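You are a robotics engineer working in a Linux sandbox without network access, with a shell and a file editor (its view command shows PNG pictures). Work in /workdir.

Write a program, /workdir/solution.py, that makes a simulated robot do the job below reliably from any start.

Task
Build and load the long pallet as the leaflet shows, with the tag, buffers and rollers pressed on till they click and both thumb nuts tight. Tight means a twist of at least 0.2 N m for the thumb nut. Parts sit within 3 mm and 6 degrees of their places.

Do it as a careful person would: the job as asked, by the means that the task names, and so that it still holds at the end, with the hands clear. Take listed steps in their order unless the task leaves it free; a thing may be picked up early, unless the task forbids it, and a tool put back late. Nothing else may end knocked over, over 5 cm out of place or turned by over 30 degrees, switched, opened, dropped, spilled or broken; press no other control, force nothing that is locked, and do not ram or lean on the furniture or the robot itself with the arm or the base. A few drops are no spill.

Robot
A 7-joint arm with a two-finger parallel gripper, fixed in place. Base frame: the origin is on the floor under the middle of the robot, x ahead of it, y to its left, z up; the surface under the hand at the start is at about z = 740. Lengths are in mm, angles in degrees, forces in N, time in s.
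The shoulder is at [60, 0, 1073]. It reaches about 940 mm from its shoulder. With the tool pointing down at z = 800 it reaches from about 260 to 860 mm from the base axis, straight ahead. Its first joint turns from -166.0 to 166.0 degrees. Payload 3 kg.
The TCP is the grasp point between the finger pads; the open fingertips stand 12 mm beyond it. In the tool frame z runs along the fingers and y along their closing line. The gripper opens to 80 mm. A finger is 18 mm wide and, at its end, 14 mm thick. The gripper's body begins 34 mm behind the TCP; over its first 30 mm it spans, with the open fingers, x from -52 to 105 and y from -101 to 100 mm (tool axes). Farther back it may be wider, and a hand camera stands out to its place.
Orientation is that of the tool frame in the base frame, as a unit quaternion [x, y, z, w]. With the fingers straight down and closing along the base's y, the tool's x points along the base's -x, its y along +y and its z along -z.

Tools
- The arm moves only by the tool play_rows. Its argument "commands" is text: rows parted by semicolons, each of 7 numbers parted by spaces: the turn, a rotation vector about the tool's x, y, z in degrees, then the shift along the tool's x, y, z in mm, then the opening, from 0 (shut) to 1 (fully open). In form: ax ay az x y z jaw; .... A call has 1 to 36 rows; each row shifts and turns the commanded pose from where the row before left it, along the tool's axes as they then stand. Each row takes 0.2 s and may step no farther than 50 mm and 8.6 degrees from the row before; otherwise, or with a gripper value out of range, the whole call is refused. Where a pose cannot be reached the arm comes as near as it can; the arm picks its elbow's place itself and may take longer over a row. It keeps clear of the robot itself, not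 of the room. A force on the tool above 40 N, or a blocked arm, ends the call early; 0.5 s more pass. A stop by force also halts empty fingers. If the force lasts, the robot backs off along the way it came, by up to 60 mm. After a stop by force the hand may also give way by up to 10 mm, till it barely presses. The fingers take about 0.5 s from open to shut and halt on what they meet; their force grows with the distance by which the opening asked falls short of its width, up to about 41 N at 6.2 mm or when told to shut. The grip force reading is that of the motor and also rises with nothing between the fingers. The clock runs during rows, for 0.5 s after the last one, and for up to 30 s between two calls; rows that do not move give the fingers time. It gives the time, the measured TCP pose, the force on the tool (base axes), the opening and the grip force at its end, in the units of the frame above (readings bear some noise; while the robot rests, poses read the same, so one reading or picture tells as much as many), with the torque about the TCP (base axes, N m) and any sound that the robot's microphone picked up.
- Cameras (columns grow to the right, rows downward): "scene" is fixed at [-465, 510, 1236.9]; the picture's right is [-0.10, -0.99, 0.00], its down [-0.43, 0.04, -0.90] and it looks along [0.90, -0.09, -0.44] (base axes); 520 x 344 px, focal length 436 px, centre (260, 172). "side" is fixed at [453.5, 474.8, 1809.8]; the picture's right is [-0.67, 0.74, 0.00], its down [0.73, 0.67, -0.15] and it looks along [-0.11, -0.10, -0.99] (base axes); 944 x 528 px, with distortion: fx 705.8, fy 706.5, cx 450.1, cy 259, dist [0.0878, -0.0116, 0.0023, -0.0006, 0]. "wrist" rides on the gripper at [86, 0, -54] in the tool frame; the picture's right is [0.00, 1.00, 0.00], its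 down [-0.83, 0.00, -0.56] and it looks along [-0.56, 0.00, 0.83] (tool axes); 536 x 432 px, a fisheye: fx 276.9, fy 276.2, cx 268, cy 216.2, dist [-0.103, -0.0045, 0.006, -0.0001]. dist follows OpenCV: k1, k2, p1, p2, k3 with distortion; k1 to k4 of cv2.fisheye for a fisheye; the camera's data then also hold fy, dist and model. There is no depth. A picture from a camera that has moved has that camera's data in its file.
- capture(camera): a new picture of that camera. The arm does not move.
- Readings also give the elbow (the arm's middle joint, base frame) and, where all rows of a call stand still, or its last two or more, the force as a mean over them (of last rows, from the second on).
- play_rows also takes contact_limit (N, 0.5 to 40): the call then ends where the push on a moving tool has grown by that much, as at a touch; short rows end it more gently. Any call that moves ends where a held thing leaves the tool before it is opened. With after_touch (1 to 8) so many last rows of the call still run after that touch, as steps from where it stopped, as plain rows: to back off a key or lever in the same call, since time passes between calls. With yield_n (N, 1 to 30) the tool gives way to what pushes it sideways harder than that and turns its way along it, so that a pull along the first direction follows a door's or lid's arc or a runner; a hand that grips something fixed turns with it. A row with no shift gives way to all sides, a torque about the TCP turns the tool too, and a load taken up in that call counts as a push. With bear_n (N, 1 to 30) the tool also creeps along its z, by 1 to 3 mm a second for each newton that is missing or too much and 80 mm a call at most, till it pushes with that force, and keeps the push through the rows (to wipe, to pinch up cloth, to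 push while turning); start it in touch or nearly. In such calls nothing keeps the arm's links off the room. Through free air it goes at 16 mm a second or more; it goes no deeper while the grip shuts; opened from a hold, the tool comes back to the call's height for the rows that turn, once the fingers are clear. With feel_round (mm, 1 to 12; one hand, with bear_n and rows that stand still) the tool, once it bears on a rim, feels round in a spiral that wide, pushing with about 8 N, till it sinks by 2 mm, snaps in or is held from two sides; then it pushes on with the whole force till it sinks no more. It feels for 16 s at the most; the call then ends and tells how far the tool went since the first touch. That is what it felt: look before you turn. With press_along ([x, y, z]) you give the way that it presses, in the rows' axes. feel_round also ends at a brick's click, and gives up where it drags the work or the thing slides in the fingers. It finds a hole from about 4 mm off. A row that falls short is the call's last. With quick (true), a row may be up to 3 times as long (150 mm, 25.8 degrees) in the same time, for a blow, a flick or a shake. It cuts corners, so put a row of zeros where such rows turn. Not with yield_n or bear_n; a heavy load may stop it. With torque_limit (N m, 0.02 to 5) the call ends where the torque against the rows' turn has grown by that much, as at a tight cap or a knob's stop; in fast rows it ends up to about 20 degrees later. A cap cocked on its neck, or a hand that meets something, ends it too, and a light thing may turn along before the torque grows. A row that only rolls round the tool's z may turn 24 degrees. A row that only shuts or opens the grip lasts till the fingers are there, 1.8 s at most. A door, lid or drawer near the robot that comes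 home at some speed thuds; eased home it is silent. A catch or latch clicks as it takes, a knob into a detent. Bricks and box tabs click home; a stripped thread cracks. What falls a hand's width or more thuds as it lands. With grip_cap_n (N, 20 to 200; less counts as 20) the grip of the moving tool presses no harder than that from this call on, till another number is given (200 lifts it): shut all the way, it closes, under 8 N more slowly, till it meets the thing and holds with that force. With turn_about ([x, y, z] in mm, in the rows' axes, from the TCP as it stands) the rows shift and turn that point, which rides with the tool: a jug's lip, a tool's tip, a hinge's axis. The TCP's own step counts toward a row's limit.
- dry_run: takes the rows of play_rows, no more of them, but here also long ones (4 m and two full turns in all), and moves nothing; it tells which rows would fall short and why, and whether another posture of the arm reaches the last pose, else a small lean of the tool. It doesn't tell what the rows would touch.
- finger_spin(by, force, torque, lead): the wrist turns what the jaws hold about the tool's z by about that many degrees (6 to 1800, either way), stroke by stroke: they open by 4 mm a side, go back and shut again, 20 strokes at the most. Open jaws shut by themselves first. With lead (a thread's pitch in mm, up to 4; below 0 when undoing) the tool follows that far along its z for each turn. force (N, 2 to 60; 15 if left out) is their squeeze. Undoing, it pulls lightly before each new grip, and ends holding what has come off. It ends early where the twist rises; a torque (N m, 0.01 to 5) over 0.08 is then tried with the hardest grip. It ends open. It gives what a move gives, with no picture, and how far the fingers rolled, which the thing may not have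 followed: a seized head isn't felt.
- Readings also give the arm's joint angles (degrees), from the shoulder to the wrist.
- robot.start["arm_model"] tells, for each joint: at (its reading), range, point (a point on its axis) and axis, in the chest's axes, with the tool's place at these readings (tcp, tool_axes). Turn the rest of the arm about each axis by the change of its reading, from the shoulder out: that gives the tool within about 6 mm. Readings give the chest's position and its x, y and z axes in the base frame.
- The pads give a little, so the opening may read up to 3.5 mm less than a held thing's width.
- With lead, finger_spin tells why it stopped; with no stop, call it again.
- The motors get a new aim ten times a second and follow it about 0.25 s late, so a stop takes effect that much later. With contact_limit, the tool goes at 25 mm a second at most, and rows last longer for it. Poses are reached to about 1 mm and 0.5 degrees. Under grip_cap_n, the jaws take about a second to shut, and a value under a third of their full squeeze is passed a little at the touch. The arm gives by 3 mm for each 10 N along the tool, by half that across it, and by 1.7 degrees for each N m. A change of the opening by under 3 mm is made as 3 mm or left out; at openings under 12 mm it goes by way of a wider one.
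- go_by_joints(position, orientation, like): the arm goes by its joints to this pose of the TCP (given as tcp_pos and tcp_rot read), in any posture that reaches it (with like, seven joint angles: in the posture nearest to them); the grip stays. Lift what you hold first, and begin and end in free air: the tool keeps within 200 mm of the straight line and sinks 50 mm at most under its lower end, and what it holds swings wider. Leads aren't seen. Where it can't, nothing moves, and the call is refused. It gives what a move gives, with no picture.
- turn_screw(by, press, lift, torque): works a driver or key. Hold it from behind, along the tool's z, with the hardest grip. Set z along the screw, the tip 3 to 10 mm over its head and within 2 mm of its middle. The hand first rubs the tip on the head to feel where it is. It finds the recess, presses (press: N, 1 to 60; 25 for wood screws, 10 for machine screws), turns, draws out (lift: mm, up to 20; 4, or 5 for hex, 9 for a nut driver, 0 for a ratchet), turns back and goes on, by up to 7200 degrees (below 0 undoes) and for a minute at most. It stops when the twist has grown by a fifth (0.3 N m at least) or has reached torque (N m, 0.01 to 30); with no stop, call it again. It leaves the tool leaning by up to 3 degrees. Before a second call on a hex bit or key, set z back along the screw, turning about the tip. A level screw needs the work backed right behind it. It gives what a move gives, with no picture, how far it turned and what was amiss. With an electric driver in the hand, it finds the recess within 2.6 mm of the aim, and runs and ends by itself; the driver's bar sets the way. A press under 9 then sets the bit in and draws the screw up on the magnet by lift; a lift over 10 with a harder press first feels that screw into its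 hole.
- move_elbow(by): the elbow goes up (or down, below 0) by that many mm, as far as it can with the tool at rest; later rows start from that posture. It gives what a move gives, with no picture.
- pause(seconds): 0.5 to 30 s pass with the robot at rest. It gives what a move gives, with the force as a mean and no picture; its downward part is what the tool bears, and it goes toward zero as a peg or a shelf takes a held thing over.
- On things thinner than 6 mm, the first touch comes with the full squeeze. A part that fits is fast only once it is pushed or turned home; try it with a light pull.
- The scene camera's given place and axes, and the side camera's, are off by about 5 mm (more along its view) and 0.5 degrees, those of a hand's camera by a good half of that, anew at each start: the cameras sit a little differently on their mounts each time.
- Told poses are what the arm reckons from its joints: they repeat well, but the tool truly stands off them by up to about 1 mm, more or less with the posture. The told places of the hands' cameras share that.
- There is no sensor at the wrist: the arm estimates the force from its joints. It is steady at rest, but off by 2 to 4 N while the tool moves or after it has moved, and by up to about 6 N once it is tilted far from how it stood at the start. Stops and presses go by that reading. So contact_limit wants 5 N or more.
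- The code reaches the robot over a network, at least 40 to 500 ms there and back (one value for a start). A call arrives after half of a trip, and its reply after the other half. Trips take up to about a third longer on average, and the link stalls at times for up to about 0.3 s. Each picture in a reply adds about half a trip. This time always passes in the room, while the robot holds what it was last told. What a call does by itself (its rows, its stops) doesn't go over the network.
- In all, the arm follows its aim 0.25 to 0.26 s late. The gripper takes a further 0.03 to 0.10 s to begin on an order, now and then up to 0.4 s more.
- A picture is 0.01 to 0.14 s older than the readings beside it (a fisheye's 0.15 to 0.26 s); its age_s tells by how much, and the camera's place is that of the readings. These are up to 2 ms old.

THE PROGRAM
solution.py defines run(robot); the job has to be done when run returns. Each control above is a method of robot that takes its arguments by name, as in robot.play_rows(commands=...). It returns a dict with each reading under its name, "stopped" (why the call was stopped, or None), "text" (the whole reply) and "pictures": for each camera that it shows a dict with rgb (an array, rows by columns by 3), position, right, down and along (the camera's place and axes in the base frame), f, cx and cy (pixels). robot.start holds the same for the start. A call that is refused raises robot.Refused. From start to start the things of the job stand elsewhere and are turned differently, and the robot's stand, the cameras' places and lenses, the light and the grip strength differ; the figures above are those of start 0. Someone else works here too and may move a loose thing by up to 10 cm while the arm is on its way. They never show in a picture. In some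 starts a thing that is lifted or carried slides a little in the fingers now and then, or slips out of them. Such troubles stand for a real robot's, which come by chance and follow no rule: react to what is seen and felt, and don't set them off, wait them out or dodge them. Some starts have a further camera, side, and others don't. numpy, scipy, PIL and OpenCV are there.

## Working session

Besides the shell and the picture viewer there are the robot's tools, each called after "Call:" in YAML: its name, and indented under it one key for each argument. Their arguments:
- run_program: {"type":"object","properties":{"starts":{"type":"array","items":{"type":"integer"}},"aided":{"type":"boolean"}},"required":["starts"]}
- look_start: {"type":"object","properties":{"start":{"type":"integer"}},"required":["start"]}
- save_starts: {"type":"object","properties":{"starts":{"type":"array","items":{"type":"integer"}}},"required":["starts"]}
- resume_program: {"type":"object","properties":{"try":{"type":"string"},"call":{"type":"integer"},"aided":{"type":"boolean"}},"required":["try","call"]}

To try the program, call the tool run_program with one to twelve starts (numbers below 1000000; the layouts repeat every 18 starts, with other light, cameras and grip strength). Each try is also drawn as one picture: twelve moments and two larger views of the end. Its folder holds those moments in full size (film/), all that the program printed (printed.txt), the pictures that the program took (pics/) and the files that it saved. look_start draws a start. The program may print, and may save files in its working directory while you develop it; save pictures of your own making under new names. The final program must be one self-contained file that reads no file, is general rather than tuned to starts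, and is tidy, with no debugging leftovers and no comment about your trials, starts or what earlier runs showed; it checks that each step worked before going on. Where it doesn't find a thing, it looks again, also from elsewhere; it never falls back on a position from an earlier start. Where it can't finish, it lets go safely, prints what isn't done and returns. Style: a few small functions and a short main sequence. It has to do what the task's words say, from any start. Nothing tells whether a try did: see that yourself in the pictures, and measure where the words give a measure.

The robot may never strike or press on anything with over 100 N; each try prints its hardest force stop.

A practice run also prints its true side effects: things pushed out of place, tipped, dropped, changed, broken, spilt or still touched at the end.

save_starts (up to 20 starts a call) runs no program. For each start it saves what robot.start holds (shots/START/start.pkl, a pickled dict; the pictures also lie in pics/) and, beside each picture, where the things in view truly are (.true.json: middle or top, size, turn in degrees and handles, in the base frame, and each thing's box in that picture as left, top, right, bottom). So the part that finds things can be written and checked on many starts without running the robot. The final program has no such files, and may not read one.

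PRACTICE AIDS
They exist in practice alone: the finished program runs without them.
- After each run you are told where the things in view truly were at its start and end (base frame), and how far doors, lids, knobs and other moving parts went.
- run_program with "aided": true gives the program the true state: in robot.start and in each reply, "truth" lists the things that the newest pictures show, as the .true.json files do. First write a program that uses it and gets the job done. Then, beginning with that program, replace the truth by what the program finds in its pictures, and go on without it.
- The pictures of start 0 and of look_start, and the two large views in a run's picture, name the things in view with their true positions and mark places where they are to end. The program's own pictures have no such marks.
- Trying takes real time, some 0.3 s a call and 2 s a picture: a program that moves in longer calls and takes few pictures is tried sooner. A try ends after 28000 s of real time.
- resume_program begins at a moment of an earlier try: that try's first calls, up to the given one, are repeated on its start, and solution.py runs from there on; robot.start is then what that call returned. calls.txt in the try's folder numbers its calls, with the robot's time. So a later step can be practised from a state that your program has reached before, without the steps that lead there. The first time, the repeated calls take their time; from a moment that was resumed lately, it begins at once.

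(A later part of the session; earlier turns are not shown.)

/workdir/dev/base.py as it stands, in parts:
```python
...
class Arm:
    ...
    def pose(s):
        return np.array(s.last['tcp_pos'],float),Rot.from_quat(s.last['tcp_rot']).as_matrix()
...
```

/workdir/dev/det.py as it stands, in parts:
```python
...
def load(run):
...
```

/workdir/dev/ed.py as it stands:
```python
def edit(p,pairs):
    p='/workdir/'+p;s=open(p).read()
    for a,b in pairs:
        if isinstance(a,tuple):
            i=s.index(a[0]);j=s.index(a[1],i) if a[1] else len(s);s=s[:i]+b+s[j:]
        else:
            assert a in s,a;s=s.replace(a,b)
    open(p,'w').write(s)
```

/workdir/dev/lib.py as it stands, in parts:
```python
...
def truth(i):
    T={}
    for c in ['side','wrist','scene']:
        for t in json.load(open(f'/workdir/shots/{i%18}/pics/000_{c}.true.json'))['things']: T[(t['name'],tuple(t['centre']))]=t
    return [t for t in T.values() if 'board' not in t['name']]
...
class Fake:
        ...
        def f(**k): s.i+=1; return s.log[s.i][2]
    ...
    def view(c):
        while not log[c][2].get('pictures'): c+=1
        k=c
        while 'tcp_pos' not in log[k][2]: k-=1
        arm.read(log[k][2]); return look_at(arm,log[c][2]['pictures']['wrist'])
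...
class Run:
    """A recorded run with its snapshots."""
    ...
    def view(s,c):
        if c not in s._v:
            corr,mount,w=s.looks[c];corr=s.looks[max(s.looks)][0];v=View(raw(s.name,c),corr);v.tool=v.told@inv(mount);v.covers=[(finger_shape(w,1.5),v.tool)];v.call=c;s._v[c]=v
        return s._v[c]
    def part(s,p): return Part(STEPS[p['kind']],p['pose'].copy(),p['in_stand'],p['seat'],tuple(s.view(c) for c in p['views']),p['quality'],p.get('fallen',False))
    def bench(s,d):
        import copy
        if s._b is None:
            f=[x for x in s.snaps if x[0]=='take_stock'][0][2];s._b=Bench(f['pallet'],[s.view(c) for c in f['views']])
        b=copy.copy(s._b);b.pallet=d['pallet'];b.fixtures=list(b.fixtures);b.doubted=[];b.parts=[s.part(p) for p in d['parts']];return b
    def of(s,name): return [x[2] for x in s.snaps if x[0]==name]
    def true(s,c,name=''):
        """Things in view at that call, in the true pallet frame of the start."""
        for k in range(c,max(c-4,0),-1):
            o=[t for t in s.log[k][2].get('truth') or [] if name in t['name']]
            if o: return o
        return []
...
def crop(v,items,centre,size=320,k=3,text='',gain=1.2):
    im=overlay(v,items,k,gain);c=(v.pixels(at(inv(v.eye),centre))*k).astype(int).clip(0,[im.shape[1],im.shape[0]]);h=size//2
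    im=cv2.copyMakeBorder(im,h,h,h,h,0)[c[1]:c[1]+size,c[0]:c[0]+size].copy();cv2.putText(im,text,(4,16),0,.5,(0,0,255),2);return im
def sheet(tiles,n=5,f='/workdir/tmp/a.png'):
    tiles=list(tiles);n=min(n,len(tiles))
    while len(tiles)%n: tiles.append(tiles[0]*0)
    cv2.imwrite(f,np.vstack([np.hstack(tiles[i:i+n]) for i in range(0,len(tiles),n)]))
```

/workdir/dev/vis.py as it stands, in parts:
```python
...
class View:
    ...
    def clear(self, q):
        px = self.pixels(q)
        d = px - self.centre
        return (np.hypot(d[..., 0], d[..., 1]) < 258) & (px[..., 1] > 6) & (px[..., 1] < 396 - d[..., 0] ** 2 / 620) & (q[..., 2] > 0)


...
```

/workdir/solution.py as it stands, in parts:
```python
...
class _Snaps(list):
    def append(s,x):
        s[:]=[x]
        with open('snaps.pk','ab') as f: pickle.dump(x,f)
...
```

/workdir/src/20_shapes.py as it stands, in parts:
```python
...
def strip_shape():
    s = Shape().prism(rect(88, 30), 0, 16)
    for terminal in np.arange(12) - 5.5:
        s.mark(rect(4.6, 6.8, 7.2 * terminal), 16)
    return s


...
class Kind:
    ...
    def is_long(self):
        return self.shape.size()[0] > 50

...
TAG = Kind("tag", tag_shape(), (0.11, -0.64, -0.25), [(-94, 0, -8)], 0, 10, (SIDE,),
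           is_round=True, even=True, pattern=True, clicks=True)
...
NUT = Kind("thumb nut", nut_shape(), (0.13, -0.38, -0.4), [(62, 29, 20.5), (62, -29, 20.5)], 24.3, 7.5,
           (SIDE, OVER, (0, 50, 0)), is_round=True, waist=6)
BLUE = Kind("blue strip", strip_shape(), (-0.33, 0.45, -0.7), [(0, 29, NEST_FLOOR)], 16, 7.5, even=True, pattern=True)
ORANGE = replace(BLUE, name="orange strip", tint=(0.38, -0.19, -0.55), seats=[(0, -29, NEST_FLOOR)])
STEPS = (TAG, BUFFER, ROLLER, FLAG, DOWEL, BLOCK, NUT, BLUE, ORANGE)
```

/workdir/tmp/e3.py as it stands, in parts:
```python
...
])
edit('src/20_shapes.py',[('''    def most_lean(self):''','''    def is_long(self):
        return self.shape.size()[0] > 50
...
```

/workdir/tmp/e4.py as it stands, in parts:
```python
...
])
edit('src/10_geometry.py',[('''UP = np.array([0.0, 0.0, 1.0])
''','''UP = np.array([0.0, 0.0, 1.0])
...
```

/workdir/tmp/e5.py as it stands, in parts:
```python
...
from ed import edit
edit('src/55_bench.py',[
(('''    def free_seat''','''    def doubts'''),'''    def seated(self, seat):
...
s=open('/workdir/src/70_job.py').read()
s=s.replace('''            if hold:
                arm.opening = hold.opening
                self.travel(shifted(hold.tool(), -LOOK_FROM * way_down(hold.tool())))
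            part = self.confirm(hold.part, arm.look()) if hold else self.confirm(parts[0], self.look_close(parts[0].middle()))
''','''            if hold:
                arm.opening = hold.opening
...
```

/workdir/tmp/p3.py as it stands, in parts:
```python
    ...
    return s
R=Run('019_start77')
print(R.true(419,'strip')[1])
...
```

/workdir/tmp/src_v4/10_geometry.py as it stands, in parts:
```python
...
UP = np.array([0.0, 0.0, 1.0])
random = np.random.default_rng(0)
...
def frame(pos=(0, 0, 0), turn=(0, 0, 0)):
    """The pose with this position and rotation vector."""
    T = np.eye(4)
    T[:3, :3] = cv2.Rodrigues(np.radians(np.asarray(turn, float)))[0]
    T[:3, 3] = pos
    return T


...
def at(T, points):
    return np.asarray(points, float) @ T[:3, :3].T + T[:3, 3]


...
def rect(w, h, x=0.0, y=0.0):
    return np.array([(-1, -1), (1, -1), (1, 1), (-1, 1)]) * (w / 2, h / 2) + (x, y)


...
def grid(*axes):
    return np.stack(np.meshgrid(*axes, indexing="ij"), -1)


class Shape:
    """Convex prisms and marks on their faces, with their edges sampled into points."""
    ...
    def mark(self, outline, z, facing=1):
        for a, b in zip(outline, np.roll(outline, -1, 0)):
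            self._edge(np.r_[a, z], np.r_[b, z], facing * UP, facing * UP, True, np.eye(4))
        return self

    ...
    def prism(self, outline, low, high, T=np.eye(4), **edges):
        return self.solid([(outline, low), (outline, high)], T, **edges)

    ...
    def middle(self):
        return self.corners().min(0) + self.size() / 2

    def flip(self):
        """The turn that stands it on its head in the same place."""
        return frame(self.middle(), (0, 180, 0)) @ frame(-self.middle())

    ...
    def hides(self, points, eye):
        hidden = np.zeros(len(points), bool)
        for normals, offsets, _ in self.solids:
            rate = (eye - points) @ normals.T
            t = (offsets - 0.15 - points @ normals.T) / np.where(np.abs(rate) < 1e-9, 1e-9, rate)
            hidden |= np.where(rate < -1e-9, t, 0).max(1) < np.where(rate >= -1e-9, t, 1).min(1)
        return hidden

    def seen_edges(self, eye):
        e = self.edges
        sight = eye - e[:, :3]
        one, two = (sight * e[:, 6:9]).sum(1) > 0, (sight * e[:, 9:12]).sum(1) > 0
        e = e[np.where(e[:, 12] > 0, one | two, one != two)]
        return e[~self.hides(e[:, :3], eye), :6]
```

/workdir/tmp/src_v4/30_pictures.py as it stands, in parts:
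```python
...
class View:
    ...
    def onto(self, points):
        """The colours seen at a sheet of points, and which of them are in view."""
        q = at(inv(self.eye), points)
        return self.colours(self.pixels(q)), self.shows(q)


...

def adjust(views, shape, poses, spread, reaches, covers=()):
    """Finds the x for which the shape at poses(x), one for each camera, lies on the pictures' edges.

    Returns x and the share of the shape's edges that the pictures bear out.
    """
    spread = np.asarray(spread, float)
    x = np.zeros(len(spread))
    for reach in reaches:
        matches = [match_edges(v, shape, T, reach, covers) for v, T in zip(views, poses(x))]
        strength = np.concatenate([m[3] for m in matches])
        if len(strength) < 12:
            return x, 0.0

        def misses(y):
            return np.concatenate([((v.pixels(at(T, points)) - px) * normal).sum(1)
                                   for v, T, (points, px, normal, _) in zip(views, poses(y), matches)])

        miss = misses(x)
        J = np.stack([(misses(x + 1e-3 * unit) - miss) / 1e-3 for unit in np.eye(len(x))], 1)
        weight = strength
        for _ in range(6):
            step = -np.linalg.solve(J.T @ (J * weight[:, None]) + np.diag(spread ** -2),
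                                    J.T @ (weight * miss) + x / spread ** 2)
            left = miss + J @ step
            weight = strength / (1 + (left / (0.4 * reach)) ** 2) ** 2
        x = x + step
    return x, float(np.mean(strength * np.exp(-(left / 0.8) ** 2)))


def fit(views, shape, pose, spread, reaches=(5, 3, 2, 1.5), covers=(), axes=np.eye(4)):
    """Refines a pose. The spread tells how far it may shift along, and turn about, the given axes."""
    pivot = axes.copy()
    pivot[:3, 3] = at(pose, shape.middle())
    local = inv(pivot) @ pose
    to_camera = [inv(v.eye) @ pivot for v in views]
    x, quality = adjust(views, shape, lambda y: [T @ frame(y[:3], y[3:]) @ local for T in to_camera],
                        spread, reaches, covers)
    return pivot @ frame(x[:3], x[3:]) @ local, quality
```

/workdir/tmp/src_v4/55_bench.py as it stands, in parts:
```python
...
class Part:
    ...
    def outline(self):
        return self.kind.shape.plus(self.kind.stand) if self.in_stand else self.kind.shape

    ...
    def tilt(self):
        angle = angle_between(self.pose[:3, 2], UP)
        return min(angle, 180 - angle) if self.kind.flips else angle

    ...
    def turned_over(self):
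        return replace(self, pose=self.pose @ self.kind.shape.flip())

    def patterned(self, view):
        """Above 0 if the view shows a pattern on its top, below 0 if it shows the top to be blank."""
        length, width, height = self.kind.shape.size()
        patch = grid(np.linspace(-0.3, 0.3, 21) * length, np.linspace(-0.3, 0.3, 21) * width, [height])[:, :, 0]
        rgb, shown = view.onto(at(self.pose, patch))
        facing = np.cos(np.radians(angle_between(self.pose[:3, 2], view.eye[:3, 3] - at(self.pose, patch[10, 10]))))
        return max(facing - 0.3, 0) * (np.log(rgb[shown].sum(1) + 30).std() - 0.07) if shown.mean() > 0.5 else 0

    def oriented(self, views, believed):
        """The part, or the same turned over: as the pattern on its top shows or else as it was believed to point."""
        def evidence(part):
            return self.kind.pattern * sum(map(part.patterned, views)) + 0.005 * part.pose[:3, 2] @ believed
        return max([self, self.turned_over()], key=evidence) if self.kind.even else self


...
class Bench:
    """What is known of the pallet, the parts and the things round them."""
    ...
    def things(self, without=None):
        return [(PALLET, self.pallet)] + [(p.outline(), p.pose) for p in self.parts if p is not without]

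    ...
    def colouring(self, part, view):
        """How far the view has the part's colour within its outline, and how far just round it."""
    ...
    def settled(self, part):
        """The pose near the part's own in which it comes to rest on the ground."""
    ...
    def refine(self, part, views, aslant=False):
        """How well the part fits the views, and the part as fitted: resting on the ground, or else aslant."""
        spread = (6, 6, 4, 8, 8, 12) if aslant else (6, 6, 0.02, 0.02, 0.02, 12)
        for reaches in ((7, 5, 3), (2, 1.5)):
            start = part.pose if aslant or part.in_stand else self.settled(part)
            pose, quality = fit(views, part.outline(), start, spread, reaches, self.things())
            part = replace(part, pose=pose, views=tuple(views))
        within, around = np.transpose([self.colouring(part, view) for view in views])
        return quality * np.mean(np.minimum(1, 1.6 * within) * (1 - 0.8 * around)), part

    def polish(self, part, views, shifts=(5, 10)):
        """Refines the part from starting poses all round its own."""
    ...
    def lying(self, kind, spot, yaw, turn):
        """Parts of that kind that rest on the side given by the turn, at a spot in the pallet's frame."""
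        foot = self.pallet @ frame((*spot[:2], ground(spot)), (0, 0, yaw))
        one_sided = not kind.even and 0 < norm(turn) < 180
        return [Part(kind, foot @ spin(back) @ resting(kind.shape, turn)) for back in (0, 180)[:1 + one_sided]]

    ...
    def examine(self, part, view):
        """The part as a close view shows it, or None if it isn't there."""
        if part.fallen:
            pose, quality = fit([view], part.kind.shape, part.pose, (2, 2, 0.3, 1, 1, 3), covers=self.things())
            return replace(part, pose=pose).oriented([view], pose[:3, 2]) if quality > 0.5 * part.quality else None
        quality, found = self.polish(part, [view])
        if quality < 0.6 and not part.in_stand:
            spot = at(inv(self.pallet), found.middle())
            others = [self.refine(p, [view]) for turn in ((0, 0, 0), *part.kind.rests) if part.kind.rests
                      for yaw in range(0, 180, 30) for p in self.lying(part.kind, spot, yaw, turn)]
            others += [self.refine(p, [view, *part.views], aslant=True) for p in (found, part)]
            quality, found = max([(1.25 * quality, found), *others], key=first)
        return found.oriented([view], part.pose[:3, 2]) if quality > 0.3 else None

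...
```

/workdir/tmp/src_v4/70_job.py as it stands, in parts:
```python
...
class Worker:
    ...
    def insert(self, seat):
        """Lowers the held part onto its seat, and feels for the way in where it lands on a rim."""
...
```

```bash
cd /workdir && sed -n '/#346 /,/#359 /p' runs/019_start72/notes.txt | cut -c1-180; cat > tmp/p1.py <<'E'
import sys; sys.path.insert(0,'/workdir/dev')
from lib import *
R=Run('019_start72')
for c in range(346,362): print(c,[(t['centre'],t['tilt'],t['yaw']) for t in R.true(c,'nut') if t['centre'][2]!=785])
T=[]
for d in R.of('examine'):
    if 345<d['view']<366:
        b=R.bench(d);p=R.part(d['part']);v=R.view(d['view']);f=b.examine(p,v)
        print(d['view'],b.polish(p,[v])[0],f.tilt())
        T+=[crop(v,[],f.middle(),300,3,str(d['view']),1.3),crop(v,[(NUT.shape,f.pose)],f.middle(),300,3,str(d['view']),1.3)]
sheet(T,6)
E
python3 tmp/p1.py
```

```text
 #346 capture
sits thumb nut
DONE thumb nut
 #347 dry_ 5  t None None F None w None  {'every row is in reach': ''}
plan thumb nut MOVE cost 3.8 lean 19 wound -11 open 40 at [273.8 114.5 -12.2] tilt 89
 #348 play 9  t 847.4 [682.4, 350.5, 797.7] F [-1.0, 0.1, -0.5] w 39.7  
 #349 capture
examined [0.04 0.13 0.  ] tilt 90
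 #350 dry_ 4  t None None F None w None  {'every row is in reach': ''}
plan thumb nut MOVE cost 3.5 lean 20 wound -11 open 40 at [273.8 114.6 -12.2] tilt 90
 #351 play 2  t 852.5 [682.4, 350.5, 787.6] F [0.3, 1.7, -0.2] w 39.7  
 #352 play 2  t 853.9 [681.8, 348.6, 787.8] F [0.2, 1.3, -0.8] w 39.7  
 #353 play 5 contact_limit=8 t 855.8 [682.0, 348.8, 764.4] F [0.1, 1.8, 0.0] w 39.7  
 #354 play 2  t 857.3 [682.1, 348.5, 763.9] F [-0.1, 1.7, 0.3] w 24.3  
 #355 play 7  t 859.8 [682.1, 348.4, 788.9] F [0.0, 1.4, -1.0] w 24.3  
 #356 play 15  t 871.9 [632.3, 296.9, 782.3] F [0.1, -0.5, -0.2] w 24.3  
 #357 play 9 contact_limit=6 t 874.6 [632.7, 297.3, 767.3] F [0.7, -1.3, 2.1] w 24.3 row 8: changed by as much as was asked 
 #358 play 2  t 875.9 [632.6, 297.2, 767.3] F [0.7, -1.3, 1.8] w 30.1  
 #359 play 4  t 877.6 [632.4, 297.1, 802.2] F [0.3, -0.6, 0.9] w 30.1  
346 [([682.0, 350.0, 753.0], 90, 153.0)]
347 [([682.0, 350.0, 753.0], 90, 153.0)]
348 [([682.0, 350.0, 753.0], 90, 153.0)]
349 [([682.0, 350.0, 753.0], 90, 153.0)]
350 [([682.0, 350.0, 753.0], 90, 153.0)]
351 [([682.0, 350.0, 753.0], 90, 153.0)]
352 [([682.0, 350.0, 753.0], 90, 153.0)]
353 [([682.0, 350.0, 753.0], 90, 153.0)]
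354 [([682.0, 350.0, 753.0], 90, 153.0)]
355 [([683.0, 350.0, 778.0], 90, 153.0)]
356 [([630.0, 288.0, 776.0], 155, 152.0)]
357 [([630.0, 288.0, 761.0], 155, 152.0)]
358 [([631.0, 293.0, 756.0], 180, 150.0)]
359 [([631.0, 293.0, 756.0], 180, 150.0)]
360 [([631.0, 293.0, 756.0], 180, 150.0)]
361 [([631.0, 293.0, 756.0], 180, 150.0)]
349 0.5986688340282297 90.00039723137954
362 0.31389520831882217 0.059402241047031346
365 0.37656980443483584 0.49190143580266477
```

View /workdir/tmp/a.png

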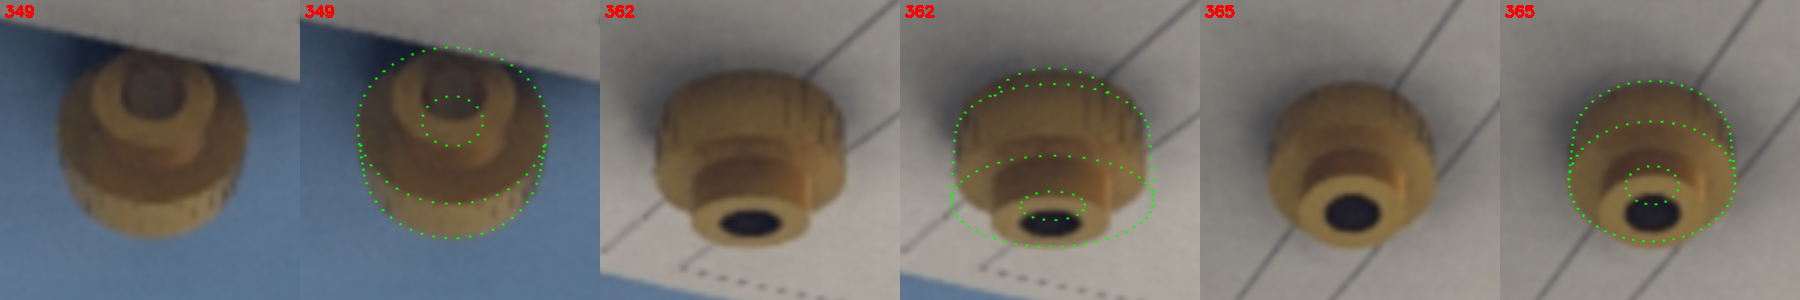

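```bash
cd /workdir && cat > tmp/p4.py <<'E'
import sys; sys.path.insert(0,'/workdir/dev')
from lib import *
FL=frame((0,0,11),(0,180,0))@frame((0,0,-11))
T=[]
for f in sorted(glob.glob('/workdir/runs/01[589]_*')):
    name=os.path.basename(f)
    try: R=Run(name)
    except Exception as e: continue
    for d in R.of('examine'):
        if STEPS[d['part']['kind']] is not NUT or d['part'].get('fallen'): continue
        p=R.part(d['part']);v=R.view(d['view'])
        tr=[t for t in R.true(d['view'],'nut') if norm(p.middle()-t['centre'])<15]
        if p.tilt()<30 and not (tr and tr[0]['tilt']>30) and random.random()>.12: continue
        b=Bench.__new__(Bench);b.pallet=d['pallet'];b.white=d['white'];b.parts=[R.part({**q,'views':[]}) for q in d['parts']]
        q1,p1=b.polish(p,[v]);q2,p2=b.polish(replace(p1,pose=p1.pose@FL),[v])
        print(name[4:],d['view'],'believed %d'%p.tilt(),'true',[t['tilt'] for t in tr],'q %.2f flipped %.2f'%(q1,q2),p1.tilt().round(),p2.tilt().round())
        if p.tilt()>30: T+=[crop(v,[(NUT.shape,x.pose)],p1.middle(),200,2,'%s %d %.2f'%(name[-2:],d['view'],q),1.3) for x,q in ((p1,q1),(p2,q2))]
    R._v.clear()
sheet(T[:32],8)
E
time python3 tmp/p4.py
```

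```text
start37 317 believed 0 true [] q 0.77 flipped 0.26 0.0 180.0
start40 329 believed 0 true [] q 0.63 flipped 0.14 0.0 180.0
start57 2774 believed 0 true [0] q 0.82 flipped 0.28 0.0 180.0
start57 3021 believed 0 true [47] q 0.26 flipped 0.23 0.0 180.0
start57 3024 believed 50 true [47] q 0.56 flipped 0.28 50.0 169.0
start57 3125 believed 0 true [48] q 0.24 flipped 0.21 0.0 180.0
start57 3128 believed 50 true [48] q 0.73 flipped 0.30 49.0 180.0
start66 568 believed 0 true [0] q 0.69 flipped 0.24 0.0 180.0
start72 349 believed 89 true [90] q 0.60 flipped 0.65 90.0 90.0
start72 362 believed 24 true [180] q 0.31 flipped 0.77 0.0 180.0
start72 365 believed 0 true [180] q 0.38 flipped 0.73 0.0 180.0
start72 524 believed 90 true [90] q 0.74 flipped 0.46 90.0 90.0
start76 414 believed 10 true [0] q 0.79 flipped 0.26 0.0 180.0
start76 463 believed 89 true [90] q 0.66 flipped 0.42 90.0 90.0
start78 331 believed 38 true [7] q 0.32 flipped 0.19 50.0 150.0
start85 341 believed 89 true [90] q 0.71 flipped 0.47 90.0 90.0
real	0m10.756s
user	0m8.648s
sys	0m0.604s
```

View /workdir/tmp/a.png

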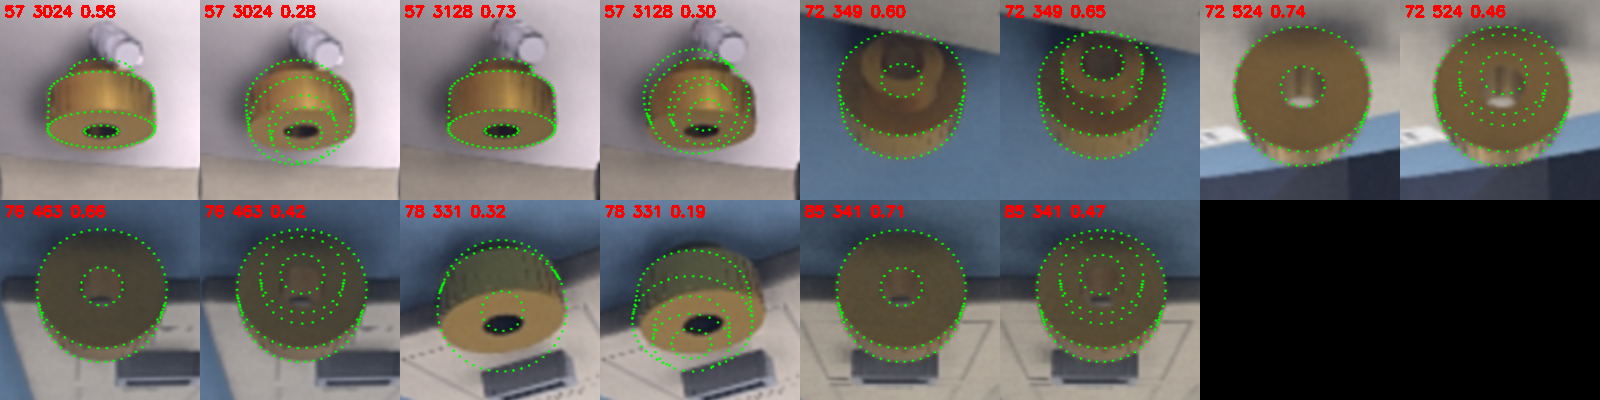

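```bash
cd /workdir && cat > dev/exam.py <<'E'
import sys; sys.path.insert(0,'/workdir/dev')
from lib import *
CACHE='/workdir/tmp/exam_bad.pkl'
mode=sys.argv[1];bad=[];n=0;t0=time.time()
known=pickle.load(open(CACHE,'rb')) if mode=='bad' else None
runs=sorted(sum([glob.glob('/workdir/runs/%s_*'%b) for b in sys.argv[2].split(',')],[]))
half=sys.argv[3] if len(sys.argv)>3 else None
if half: runs=runs[int(half)::2]
T=[]
for f in runs:
    name=os.path.basename(f)
    if known is not None and not any(k[0]==name for k in known): continue
    try: R=Run(name)
    except Exception as e: continue
    for d in R.of('examine'):
        if d['part'].get('fallen') or d['view']>900: continue
        if known is not None and (name,d['view']) not in known: continue
        p=R.part(d['part']);v=R.view(d['view']);key=p.kind.name.split()[-1]
        tr=[t for t in (R.true(d['view'],key) or [t for t in truth(R.start) if key in t['name']]*(d['view']<440)) if norm(p.middle()-t['centre'])<15]
        if not tr: continue
        t=min(tr,key=lambda t:norm(p.middle()-t['centre']))
        if known is None and t['tilt']<2 and p.tilt()<2 and p.quality>.55 and p.kind not in (BLUE,ORANGE): continue
        b=Bench.__new__(Bench);b.pallet=d['pallet'];b.white=d['white'];b.parts=[R.part({**q,'views':[]}) for q in d['parts']]
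        g=b.examine(p,v);n+=1
        tt=min(t['tilt'],180-t['tilt']) if p.kind.flips else t['tilt']
        e=None if g is None else g.middle()-t['centre']
        isbad=g is None or norm(e)>2.6 or abs(g.tilt()-tt)>3.5
        if isbad or t['tilt']>2: bad.append((name,d['view']))
        if isbad:
            print(name[-2:],d['view'],p.kind.name,'prior err %.0f tilt %d'%(norm(p.middle()-t['centre']),p.tilt()),'true tilt',tt,'->',None if g is None else '%s tilt %.0f'%(e.round(1),g.tilt()))
            T.append(crop(v,[(p.outline(),(g or p).pose)],p.middle(),260,2 if not p.kind.is_long() else 1,'%s %d'%(name[-2:],d['view']),1.3))
    R._v.clear()
print(n,'examined %.0fs'%(time.time()-t0))
if mode!='bad':
    old=pickle.load(open(CACHE,'rb')) if os.path.exists(CACHE) else []
    pickle.dump(sorted(set(old+bad)),open(CACHE,'wb'))
if T: sheet(T[:18],6,'/workdir/tmp/a%s.png'%(half or ''))
E
rm -f tmp/exam_bad.pkl; export OMP_NUM_THREADS=1; (python3 dev/exam.py all 015,019,018 0 > tmp/e0.txt & python3 dev/exam.py all 015,019,018 1 > tmp/e1.txt; wait); cat tmp/e0.txt tmp/e1.txt
```

```text
72 349 thumb nut prior err 6 tilt 89 true tilt 90 -> [2.8 4.8 1.6] tilt 90
72 362 thumb nut prior err 2 tilt 24 true tilt 180 -> [-1.1 -5.7  1.6] tilt 0
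72 365 thumb nut prior err 6 tilt 0 true tilt 180 -> [ 0.4 -0.3 -4.5] tilt 0
74 125 flag prior err 3 tilt 89 true tilt 90 -> [-0.5 -1.7  2.2] tilt 90
76 463 thumb nut prior err 2 tilt 89 true tilt 90 -> [-1.8 -1.7  1.2] tilt 90
52 examined 23s
66 180 buffer prior err 4 tilt 159 true tilt 0 -> [ 0.4 -0.5  1.1] tilt 180
77 410 blue strip prior err 3 tilt 15 true tilt 10 -> [ 1.4  0.8 -3.3] tilt 8
77 430 orange strip prior err 1 tilt 0 true tilt 0 -> [ 3.7 -5.3  0.6] tilt 0
61 examined 26s
```

View /workdir/tmp/a1.png

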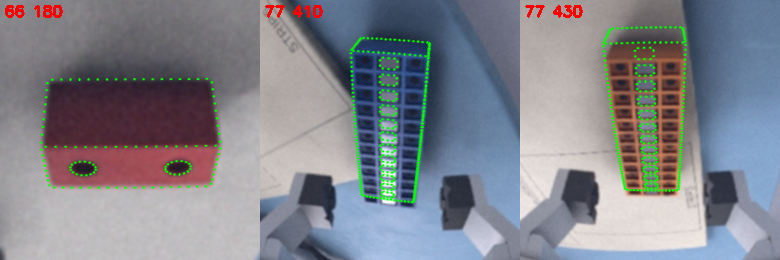

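```bash
cd /workdir && cat > tmp/p5.py <<'E'
import sys; sys.path.insert(0,'/workdir/dev')
from lib import *
R=Run('019_start77');T=[]
for d in R.of('examine'):
    if d['view'] not in (410,430): continue
    p=R.part(d['part']);v=R.view(d['view']);t=min(R.true(d['view'],'strip'),key=lambda t:norm(p.middle()-t['centre']))
    b=Bench.__new__(Bench);b.pallet=d['pallet'];b.white=d['white'];b.parts=[R.part({**q,'views':[]}) for q in d['parts']]
    for asl in (False,True):
      for s in (-7.2,0,7.2):
        q,g=b.refine(replace(p,pose=p.pose@frame((s,0,0))),[v],asl);q,g=b.refine(g,[v],asl)
        print(d['view'],asl,s,'%.2f'%q,'%.2f'%fit([v],g.kind.shape,g.pose,[.01]*6,(1.5,))[1],g.middle()-t['centre'],g.tilt().round(1),np.round(b.colouring(g,v),2))
        if not asl or d['view']==410: T.append(crop(v,[(g.kind.shape,g.pose)],p.middle(),420,2,'%d %.2f'%(d['view'],q),1.3)[:,60:-60])
sheet(T,5)
E
python3 tmp/p5.py
```

```text
410 False -7.2 0.28 0.37 [ 1.87 -7.63 -1.65] 12.4 [0.65 0.29]
410 False 0 0.30 0.41 [ 1.34  0.5  -2.54] 15.9 [0.68 0.32]
410 False 7.2 0.28 0.41 [ 0.57  6.41 -2.64] 15.4 [0.64 0.38]
410 True -7.2 0.32 0.42 [ 1.73 -8.44 -2.97] 8.5 [0.66 0.31]
410 True 0 0.35 0.48 [ 0.91  0.98 -3.88] 9.3 [0.68 0.34]
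410 True 7.2 0.40 0.57 [-0.63  5.72 -1.53] 7.8 [0.64 0.36]
430 False -7.2 0.51 0.54 [ 5.15 -7.33  0.61] 0.0 [0.64 0.08]
430 False 0 0.35 0.39 [-0.13 -0.52  0.62] 0.0 [0.72 0.12]
430 False 7.2 0.45 0.53 [-4.56  5.91  0.61] 0.0 [0.7  0.19]
430 True -7.2 0.46 0.57 [ 1.57 -3.99 -3.21] 5.3 [0.67 0.25]
430 True 0 0.64 0.66 [-0.52  0.36 -0.67] 0.4 [0.74 0.01]
430 True 7.2 0.43 0.59 [-7.02  7.73 -3.18] 5.2 [0.7  0.34]
```

View /workdir/tmp/a.png

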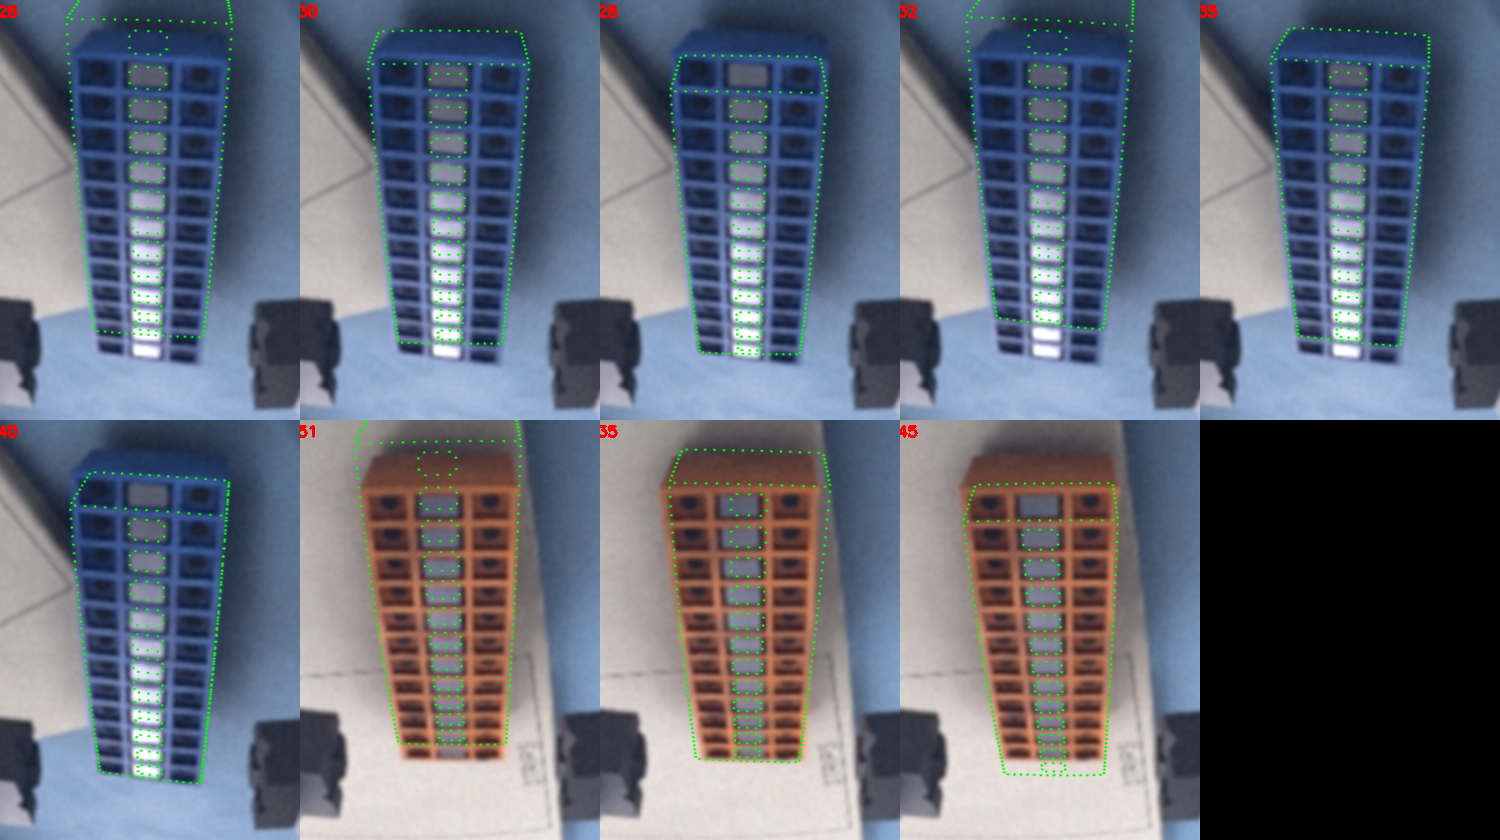

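```bash
cd /workdir && python3 - <<'E'
import sys; sys.path.insert(0,'dev')
from ed import edit
edit('src/30_pictures.py',[
('def adjust(views, shape, poses, spread, reaches, covers=()):','def adjust(views, shape, poses, spread, reaches, covers=(), start=0.0):'),
('    x = np.zeros(len(spread))\n','    x = start + np.zeros(len(spread))\n'),
('''def fit(views, shape, pose, spread, reaches=(5, 3, 2, 1.5), covers=(), axes=np.eye(4)):
    """Refines a pose. The spread tells how far it may shift along, and turn about, the given axes."""
''','''def fit(views, shape, pose, spread, reaches=(5, 3, 2, 1.5), covers=(), axes=np.eye(4), hops=0):
    """Refines a pose, and does so again after each of some random hops from the best so far.

    The spread tells how far it may shift along, and turn about, the given axes.
    """
'''),
('''    x, quality = adjust(views, shape, lambda y: [T @ frame(y[:3], y[3:]) @ local for T in to_camera],
                        spread, reaches, covers)
''','''    x, quality = np.zeros(6), 0.0
    for size in (0, *random.choice([0.25, 0.7], hops)):
        found = adjust(views, shape, lambda y: [T @ frame(y[:3], y[3:]) @ local for T in to_camera],
                       spread, reaches, covers, x + size * random.normal(0, spread))
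        x, quality = max((x, quality), found, key=second)
''')])
E
cat > tmp/p5.py <<'E'
import sys; sys.path.insert(0,'/workdir/dev')
from lib import *
R=Run('019_start77');T=[]
for d in R.of('examine'):
    if d['view'] not in (410,430): continue
    p=R.part(d['part']);v=R.view(d['view']);t=min(R.true(d['view'],'strip'),key=lambda t:norm(p.middle()-t['centre']))
    for hops in (30,100):
      for rep in range(4):
        t0=time.time();pose,q=fit([v],p.kind.shape,p.pose,(6,6,4,8,8,8),(7,5,3,2,1.5),hops=hops);g=replace(p,pose=pose)
        print(d['view'],hops,'%.2f'%q,g.middle()-t['centre'],g.tilt().round(1),'%.1fs'%(time.time()-t0))
E
OMP_NUM_THREADS=1 python3 tmp/p5.py
```

```text
410 30 0.57 [ 2.5   4.21 -8.83] 10.0 0.2s
410 30 0.58 [ 2.5   4.41 -9.07] 10.1 0.2s
410 30 0.65 [ 0.28  0.6  -0.8 ] 11.8 0.2s
410 30 0.64 [ 0.22  0.54 -0.76] 11.5 0.2s
410 100 0.58 [ 2.5   4.36 -9.  ] 10.1 0.7s
410 100 0.54 [ 2.03 -1.51 -0.59] 21.0 0.7s
410 100 0.61 [ 1.26 12.24 -8.32] 10.3 0.7s
410 100 0.64 [ 0.22  0.52 -0.75] 11.5 0.7s
430 30 0.66 [-0.48  0.33 -0.63] 0.4 0.2s
430 30 0.66 [-0.5   0.36 -0.66] 0.4 0.2s
430 30 0.66 [-0.48  0.32 -0.62] 0.4 0.2s
430 30 0.66 [-0.51  0.35 -0.65] 0.4 0.2s
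430 100 0.66 [-0.44  0.28 -0.49] 0.4 0.7s
430 100 0.66 [-0.51  0.35 -0.66] 0.4 0.7s
430 100 0.66 [-0.49  0.32 -0.62] 0.4 0.7s
430 100 0.66 [-0.48  0.34 -0.63] 0.4 0.7s
```

```bash
cd /workdir && cat > tmp/p5.py <<'E'
import sys; sys.path.insert(0,'/workdir/dev')
from lib import *
for f in sorted(glob.glob('/workdir/runs/019_*'))+sorted(glob.glob('/workdir/runs/015_*')):
  R=Run(os.path.basename(f))
  for d in R.of('examine'):
    if d['part']['fallen'] if 'fallen' in d['part'] else 0: continue
    if STEPS[d['part']['kind']] not in (BLUE,ORANGE,NUT): continue
    p=R.part(d['part']);v=R.view(d['view']);key=p.kind.name.split()[-1]
    tr=[t for t in (R.true(d['view'],key) or [t for t in truth(R.start) if key in t['name']]*(d['view']<440)) if norm(p.middle()-t['centre'])<15]
    if not tr or not 2<tr[0]['tilt']<40: continue
    t=tr[0];out=''
    for rep in range(3):
        t0=time.time();pose,q=fit([v,*p.views],p.kind.shape,p.pose,(6,6,4,8,8,8),(7,5,3,2,1.5),hops=40);g=replace(p,pose=pose)
        out+=' | %.2f %s %.0f'%(q,(g.middle()-t['centre']).round(1),g.tilt())
    print(R.name[-2:],d['view'],key,len(p.views),t['tilt'],out)
  R._v.clear()
E
OMP_NUM_THREADS=1 python3 tmp/p5.py
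```

```text
73 83 strip 2 9  | 0.67 [ 0.3 -0.2  0.4] 9 | 0.68 [ 0.3 -0.2  0.5] 9 | 0.68 [ 0.3 -0.2  0.5] 9
76 552 strip 2 10  | 0.69 [0.8 0.1 0.4] 10 | 0.69 [0.8 0.1 0.4] 10 | 0.69 [0.8 0.1 0.4] 10
77 410 strip 2 10  | 0.62 [ 1.8  0.8 -0.8] 10 | 0.61 [ 1.5  1.  -1.2] 10 | 0.62 [ 1.5  1.  -1.2] 10
78 331 nut 2 7  | 0.81 [-0.2 -0.   0.6] 7 | 0.81 [-0.2 -0.   0.6] 7 | 0.81 [-0.3 -0.1  0.6] 7
81 406 strip 2 8  | 0.63 [0.1 1.  0.5] 10 | 0.63 [0.1 1.  0.5] 10 | 0.63 [0.  1.  0.5] 10
85 401 strip 2 10  | 0.68 [0.2 0.8 0.6] 9 | 0.69 [0.2 0.8 0.6] 9 | 0.68 [0.2 0.8 0.6] 9
88 341 nut 2 7  | 0.62 [-0.2  0.1  0.1] 7 | 0.62 [-0.2  0.   0.2] 7 | 0.62 [-0.2  0.1  0.1] 7
88 385 strip 2 8  | 0.64 [ 0.6  1.1 -0.6] 8 | 0.64 [ 0.6  1.1 -0.6] 8 | 0.64 [ 0.6  1.1 -0.6] 8
```

```bash
cd /workdir && cat > tmp/p6.py <<'E'
import sys; sys.path.insert(0,'/workdir/dev')
from lib import *
cases=[]
for f in sorted(glob.glob('/workdir/runs/019_*')):
  R=Run(os.path.basename(f))
  A=[d for d in R.of('astray') if STEPS[d['part']['kind']] is ORANGE]
  if len(A)==2:
    V=[R.view(c) for d in A for c in d['views']];cases.append((V,A[0]['part']['pose']))
def mk(z=16,w=4.6,h=6.8,pitch=7.2,cell=None):
    s=Shape().prism(rect(88, 30), 0, 16)
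    for x in (np.arange(12)-5.5)*pitch: s.mark(rect(w,h,x),z)
    s.solids=Shape().prism(rect(88,30),0,min(z,16)).solids
    return s
def score(**k):
    sh=mk(**k);r=[fit(V,sh,P,(1,1,1,1,1,1),(3,2,1.5),hops=3) for V,P in cases]
    return '%.3f dz %.2f'%(np.mean([q for _,q in r]),np.mean([(p-c[1])[2,3] for (p,_),c in zip(r,cases)]))
for k in [{},dict(z=15.5),dict(z=15),dict(z=14.5),dict(z=14),dict(z=16.4),dict(w=4.2),dict(w=5),dict(h=6.4),dict(h=7.2),dict(pitch=7.15),dict(pitch=7.25)]: print(k,score(**k))
E
OMP_NUM_THREADS=1 python3 tmp/p6.py
```

```text
{} 0.664 dz 0.17
{'z': 15.5} 0.699 dz 0.26
{'z': 15} 0.682 dz 0.37
{'z': 14.5} 0.643 dz 0.53
{'z': 14} 0.603 dz 0.40
{'z': 16.4} 0.619 dz 0.19
{'w': 4.2} 0.675 dz 0.16
{'w': 5} 0.666 dz 0.21
{'h': 6.4} 0.647 dz 0.16
{'h': 7.2} 0.663 dz 0.19
{'pitch': 7.15} 0.673 dz 0.19
{'pitch': 7.25} 0.654 dz 0.18
```

```bash
cd /workdir && python3 - <<'E'
import sys; sys.path.insert(0,'dev')
from ed import edit
edit('src/10_geometry.py',[('''        e = e[np.where(e[:, 12] > 0, one | two, one != two)]
        return e[~self.hides(e[:, :3], eye), :6]
''','''        e = e[np.where(e[:, 12] > 0, one | two, one != two), :6]
        return e if len(self.solids) == 1 else e[~self.hides(e[:, :3], eye)]
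''')])
edit('src/20_shapes.py',[('s.mark(rect(4.6, 6.8, 7.2 * terminal), 16)','s.mark(rect(4.4, 6.9, 7.17 * terminal), 15.4)')])
E
cat > tmp/p6.py <<'E'
import sys; sys.path.insert(0,'/workdir/dev')
from lib import *
cases=[]
for f in sorted(glob.glob('/workdir/runs/019_*')):
  R=Run(os.path.basename(f))
  A=[d for d in R.of('astray') if STEPS[d['part']['kind']] is ORANGE]
  if len(A)==2:
    V=[R.view(c) for d in A for c in d['views']];cases.append((V,A[0]['part']['pose']))
def mk(z=15.4,w=4.4,h=6.9,pitch=7.17,L=88,W=30):
    s=Shape().prism(rect(L, W), 0, 16)
    for x in (np.arange(12)-5.5)*pitch: s.mark(rect(w,h,x),z)
    return s
def score(**k):
    sh=mk(**k);r=[fit(V,sh,P,(1,1,1,1,1,1),(3,2,1.5),hops=3) for V,P in cases]
    return '%.3f dz %.2f'%(np.mean([q for _,q in r]),np.mean([(p-c[1])[2,3] for (p,_),c in zip(r,cases)]))
for k in [{},dict(z=15.7),dict(z=15.1),dict(w=4.1),dict(w=4.7),dict(h=6.6),dict(h=7.2),dict(pitch=7.13),dict(pitch=7.2),dict(L=87.6),dict(W=29.6),dict(W=30.4)]: print(k,score(**k))
E
OMP_NUM_THREADS=1 python3 tmp/p6.py
```

```text
{} 0.701 dz 0.32
{'z': 15.7} 0.699 dz 0.24
{'z': 15.1} 0.686 dz 0.39
{'w': 4.1} 0.691 dz 0.34
{'w': 4.7} 0.704 dz 0.29
{'h': 6.6} 0.686 dz 0.34
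{'h': 7.2} 0.703 dz 0.29
{'pitch': 7.13} 0.690 dz 0.33
{'pitch': 7.2} 0.708 dz 0.30
{'L': 87.6} 0.693 dz 0.37
{'W': 29.6} 0.710 dz 0.37
{'W': 30.4} 0.658 dz 0.28
```

```bash
cd /workdir && python3 - <<'E'
import sys; sys.path.insert(0,'dev')
from ed import edit
edit('src/20_shapes.py',[('s.mark(rect(4.4, 6.9, 7.17 * terminal), 15.4)','s.mark(rect(4.6, 7, 7.2 * terminal), 15.5)')])
edit('src/55_bench.py',[
('''        return replace(self, pose=self.pose @ self.kind.shape.flip())
''','''        return replace(self, pose=self.pose @ frame(self.kind.waist * UP) @ self.kind.shape.flip())

    def edges_in(self, view):
        return len(self.kind.shape.seen_edges(at(inv(self.pose), view.eye[:3, 3])))
'''),
('''        spread = (6, 6, 4, 8, 8, 12) if aslant else (6, 6, 0.02, 0.02, 0.02, 12)
        for reaches in ((7, 5, 3), (2, 1.5)):
            start = part.pose if aslant or part.in_stand else self.settled(part)
            pose, quality = fit(views, part.outline(), start, spread, reaches, self.things())
''','''        spread = (6, 6, 4, 8, 8, 12) if aslant else (6, 6, 0.02, 0.02, 0.02, 12)
        for reaches in ((7, 5, 3), (2, 1.5)):
            start = part.pose if aslant or part.in_stand else self.settled(part)
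            pose, quality = fit(views, part.outline(), start, spread, reaches, self.things(), hops=20 * aslant)
'''),
(('        quality, found = self.polish(part, [view])\n        if quality < 0.6','        return found.oriented([view], part.pose[:3, 2]) if quality > 0.3'),
'''        (quality, found), others = self.polish(part, [view]), []
        if part.kind is NUT:
            quality, found = max((quality, found), self.polish(found.turned_over(), [view]),
                                 key=lambda pair: pair[0] * pair[1].edges_in(view) ** 0.4)
        if quality < 0.6 and part.kind.rests and not part.in_stand:
            spot = at(inv(self.pallet), found.middle())
            rough = [self.refine(p, [view]) for turn in ((0, 0, 0), *part.kind.rests)
                     for yaw in range(0, 180, 30) for p in self.lying(part.kind, spot, yaw, turn)]
            others += [self.polish(p, [view]) for _, p in sorted(rough, key=first)[-3:]]
        if (quality < 0.6 or part.kind.is_long()) and not part.in_stand:
            others += [self.refine(p, [view, *part.views], aslant=True) for p in (found, part)]
        quality, found = max([(1.15 * quality, found), *others], key=first)
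''')])
E
grep -n "def examine" -A22 src/55_bench.py; cat dev/ed.py
sed -i 's/and p.quality>.55 and p.kind not in (BLUE,ORANGE)/and p.quality>.65 and not p.kind.is_long()/' dev/exam.py
rm -f tmp/exam_bad.pkl; export OMP_NUM_THREADS=1; (python3 dev/exam.py all 015,019,018 0 > tmp/e0.txt & python3 dev/exam.py all 015,019,018 1 > tmp/e1.txt; wait); cat tmp/e0.txt tmp/e1.txt
```

```text
344:    def examine(self, part, view):
345-        """The part as a close view shows it, or None if it isn't there."""
346-        if part.fallen:
347-            pose, quality = fit([view], part.kind.shape, part.pose, (2, 2, 0.3, 1, 1, 3), covers=self.things())
348-            return replace(part, pose=pose).oriented([view], pose[:3, 2]) if quality > 0.5 * part.quality else None
349-        (quality, found), others = self.polish(part, [view]), []
350-        if part.kind is NUT:
351-            quality, found = max((quality, found), self.polish(found.turned_over(), [view]),
352-                                 key=lambda pair: pair[0] * pair[1].edges_in(view) ** 0.4)
353-        if quality < 0.6 and part.kind.rests and not part.in_stand:
354-            spot = at(inv(self.pallet), found.middle())
355-            rough = [self.refine(p, [view]) for turn in ((0, 0, 0), *part.kind.rests)
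356-                     for yaw in range(0, 180, 30) for p in self.lying(part.kind, spot, yaw, turn)]
357-            others += [self.polish(p, [view]) for _, p in sorted(rough, key=first)[-3:]]
358-        if (quality < 0.6 or part.kind.is_long()) and not part.in_stand:
359-            others += [self.refine(p, [view, *part.views], aslant=True) for p in (found, part)]
360-        quality, found = max([(1.15 * quality, found), *others], key=first)
361-        return found.oriented([view], part.pose[:3, 2]) if quality > 0.3 else None
362-
363-    def astray(self, part, views):
364-        """How the views show the part to sit, if that is clearly not as it should. Else None."""
365-        shape, covers = part.kind.shape, self.things(without=part)
366-        _, proper = fit(views, shape, part.pose, (0.3, 0.3, 0.7, 1, 1, 0.5), (3, 2, 1.5), covers, self.pallet)
def edit(p,pairs):
    p='/workdir/'+p;s=open(p).read()
    for a,b in pairs:
        if isinstance(a,tuple):
            i=s.index(a[0]);j=s.index(a[1],i) if a[1] else len(s);s=s[:i]+b+s[j:]
        else:
            assert a in s,a;s=s.replace(a,b)
    open(p,'w').write(s)
38 36 tag prior err 2 tilt 0 true tilt 0 -> [ 0.2  0.2 -0.6] tilt 177
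74 125 flag prior err 3 tilt 89 true tilt 90 -> [-0.5 -1.7  2.2] tilt 90
76 463 thumb nut prior err 2 tilt 89 true tilt 90 -> [-1.8 -1.7  1.2] tilt 90
116 examined 181s
40 34 tag prior err 2 tilt 0 true tilt 0 -> [1.2 1.3 2.1] tilt 0
66 180 buffer prior err 4 tilt 159 true tilt 0 -> [ 0.4 -0.5  1.1] tilt 180
131 examined 216s
```

```bash
cd /workdir && cat > tmp/p7.py <<'E'
import sys; sys.path.insert(0,'/workdir/dev')
from lib import *
T=[]
for f in sorted(glob.glob('/workdir/runs/01[589]_*')):
  try: R=Run(os.path.basename(f))
  except Exception: continue
  E=[d for d in R.of('examine') if STEPS[d['part']['kind']] is TAG][:1]
  for d in E:
    p=R.part(d['part']);v=R.view(d['view'])
    b=Bench.__new__(Bench);b.pallet=d['pallet'];b.white=d['white'];b.parts=[R.part({**q,'views':[]}) for q in d['parts']]
    q,g=b.polish(p,[v]);e=b.examine(p,v)
    patch = grid(np.linspace(-0.3, 0.3, 21) * 20, np.linspace(-0.3, 0.3, 21) * 20, [20.7])[:, :, 0]
    rgb,shown=v.onto(at(g.pose,patch));s=np.log(rgb[shown].sum(1)+30).std()
    print(R.name[-2:],'q %.2f std %.3f pat %.3f tilt %d'%(q,s,g.patterned(v),e.tilt()),end=' | ')
    if s<.11 or e.tilt()>3: T.append(crop(v,[(TAG.shape,e.pose)],p.middle(),220,3,'%s %.3f'%(R.name[-2:],s),1.0))
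  R._v.clear()
sheet(T[:14],7)
E
OMP_NUM_THREADS=1 python3 tmp/p7.py
```

```text
36 q 0.61 std 0.183 pat 0.048 tilt 0 | 37 q 0.61 std 0.172 pat 0.042 tilt 0 | 38 q 0.00 std 0.062 pat -0.003 tilt 176 | 40 q 0.63 std 0.224 pat 0.063 tilt 0 | 41 q 0.54 std 0.164 pat 0.039 tilt 0 | 42 q 0.61 std 0.178 pat 0.045 tilt 0 | 43 q 0.64 std 0.178 pat 0.044 tilt 0 | 45 q 0.57 std 0.183 pat 0.047 tilt 0 | 47 q 0.61 std 0.182 pat 0.046 tilt 0 | 49 q 0.64 std 0.212 pat 0.056 tilt 0 | 50 q 0.59 std 0.213 pat 0.058 tilt 0 | 51 q 0.59 std 0.168 pat 0.040 tilt 0 | 57 q 0.64 std 0.220 pat 0.060 tilt 0 | 66 q 0.52 std 0.149 pat 0.033 tilt 0 | 71 q 0.51 std 0.143 pat 0.028 tilt 0 | 72 q 0.61 std 0.192 pat 0.050 tilt 0 | 73 q 0.64 std 0.201 pat 0.067 tilt 0 | 76 q 0.62 std 0.210 pat 0.057 tilt 0 | 77 q 0.58 std 0.148 pat 0.032 tilt 0 | 78 q 0.61 std 0.223 pat 0.060 tilt 0 | 81 q 0.59 std 0.204 pat 0.056 tilt 0 | 82 q 0.60 std 0.198 pat 0.053 tilt 0 | 85 q 0.58 std 0.214 pat 0.058 tilt 0 | 86 q 0.60 std 0.183 pat 0.046 tilt 0 | 88 q 0.51 std 0.131 pat 0.025 tilt 0 | 
```

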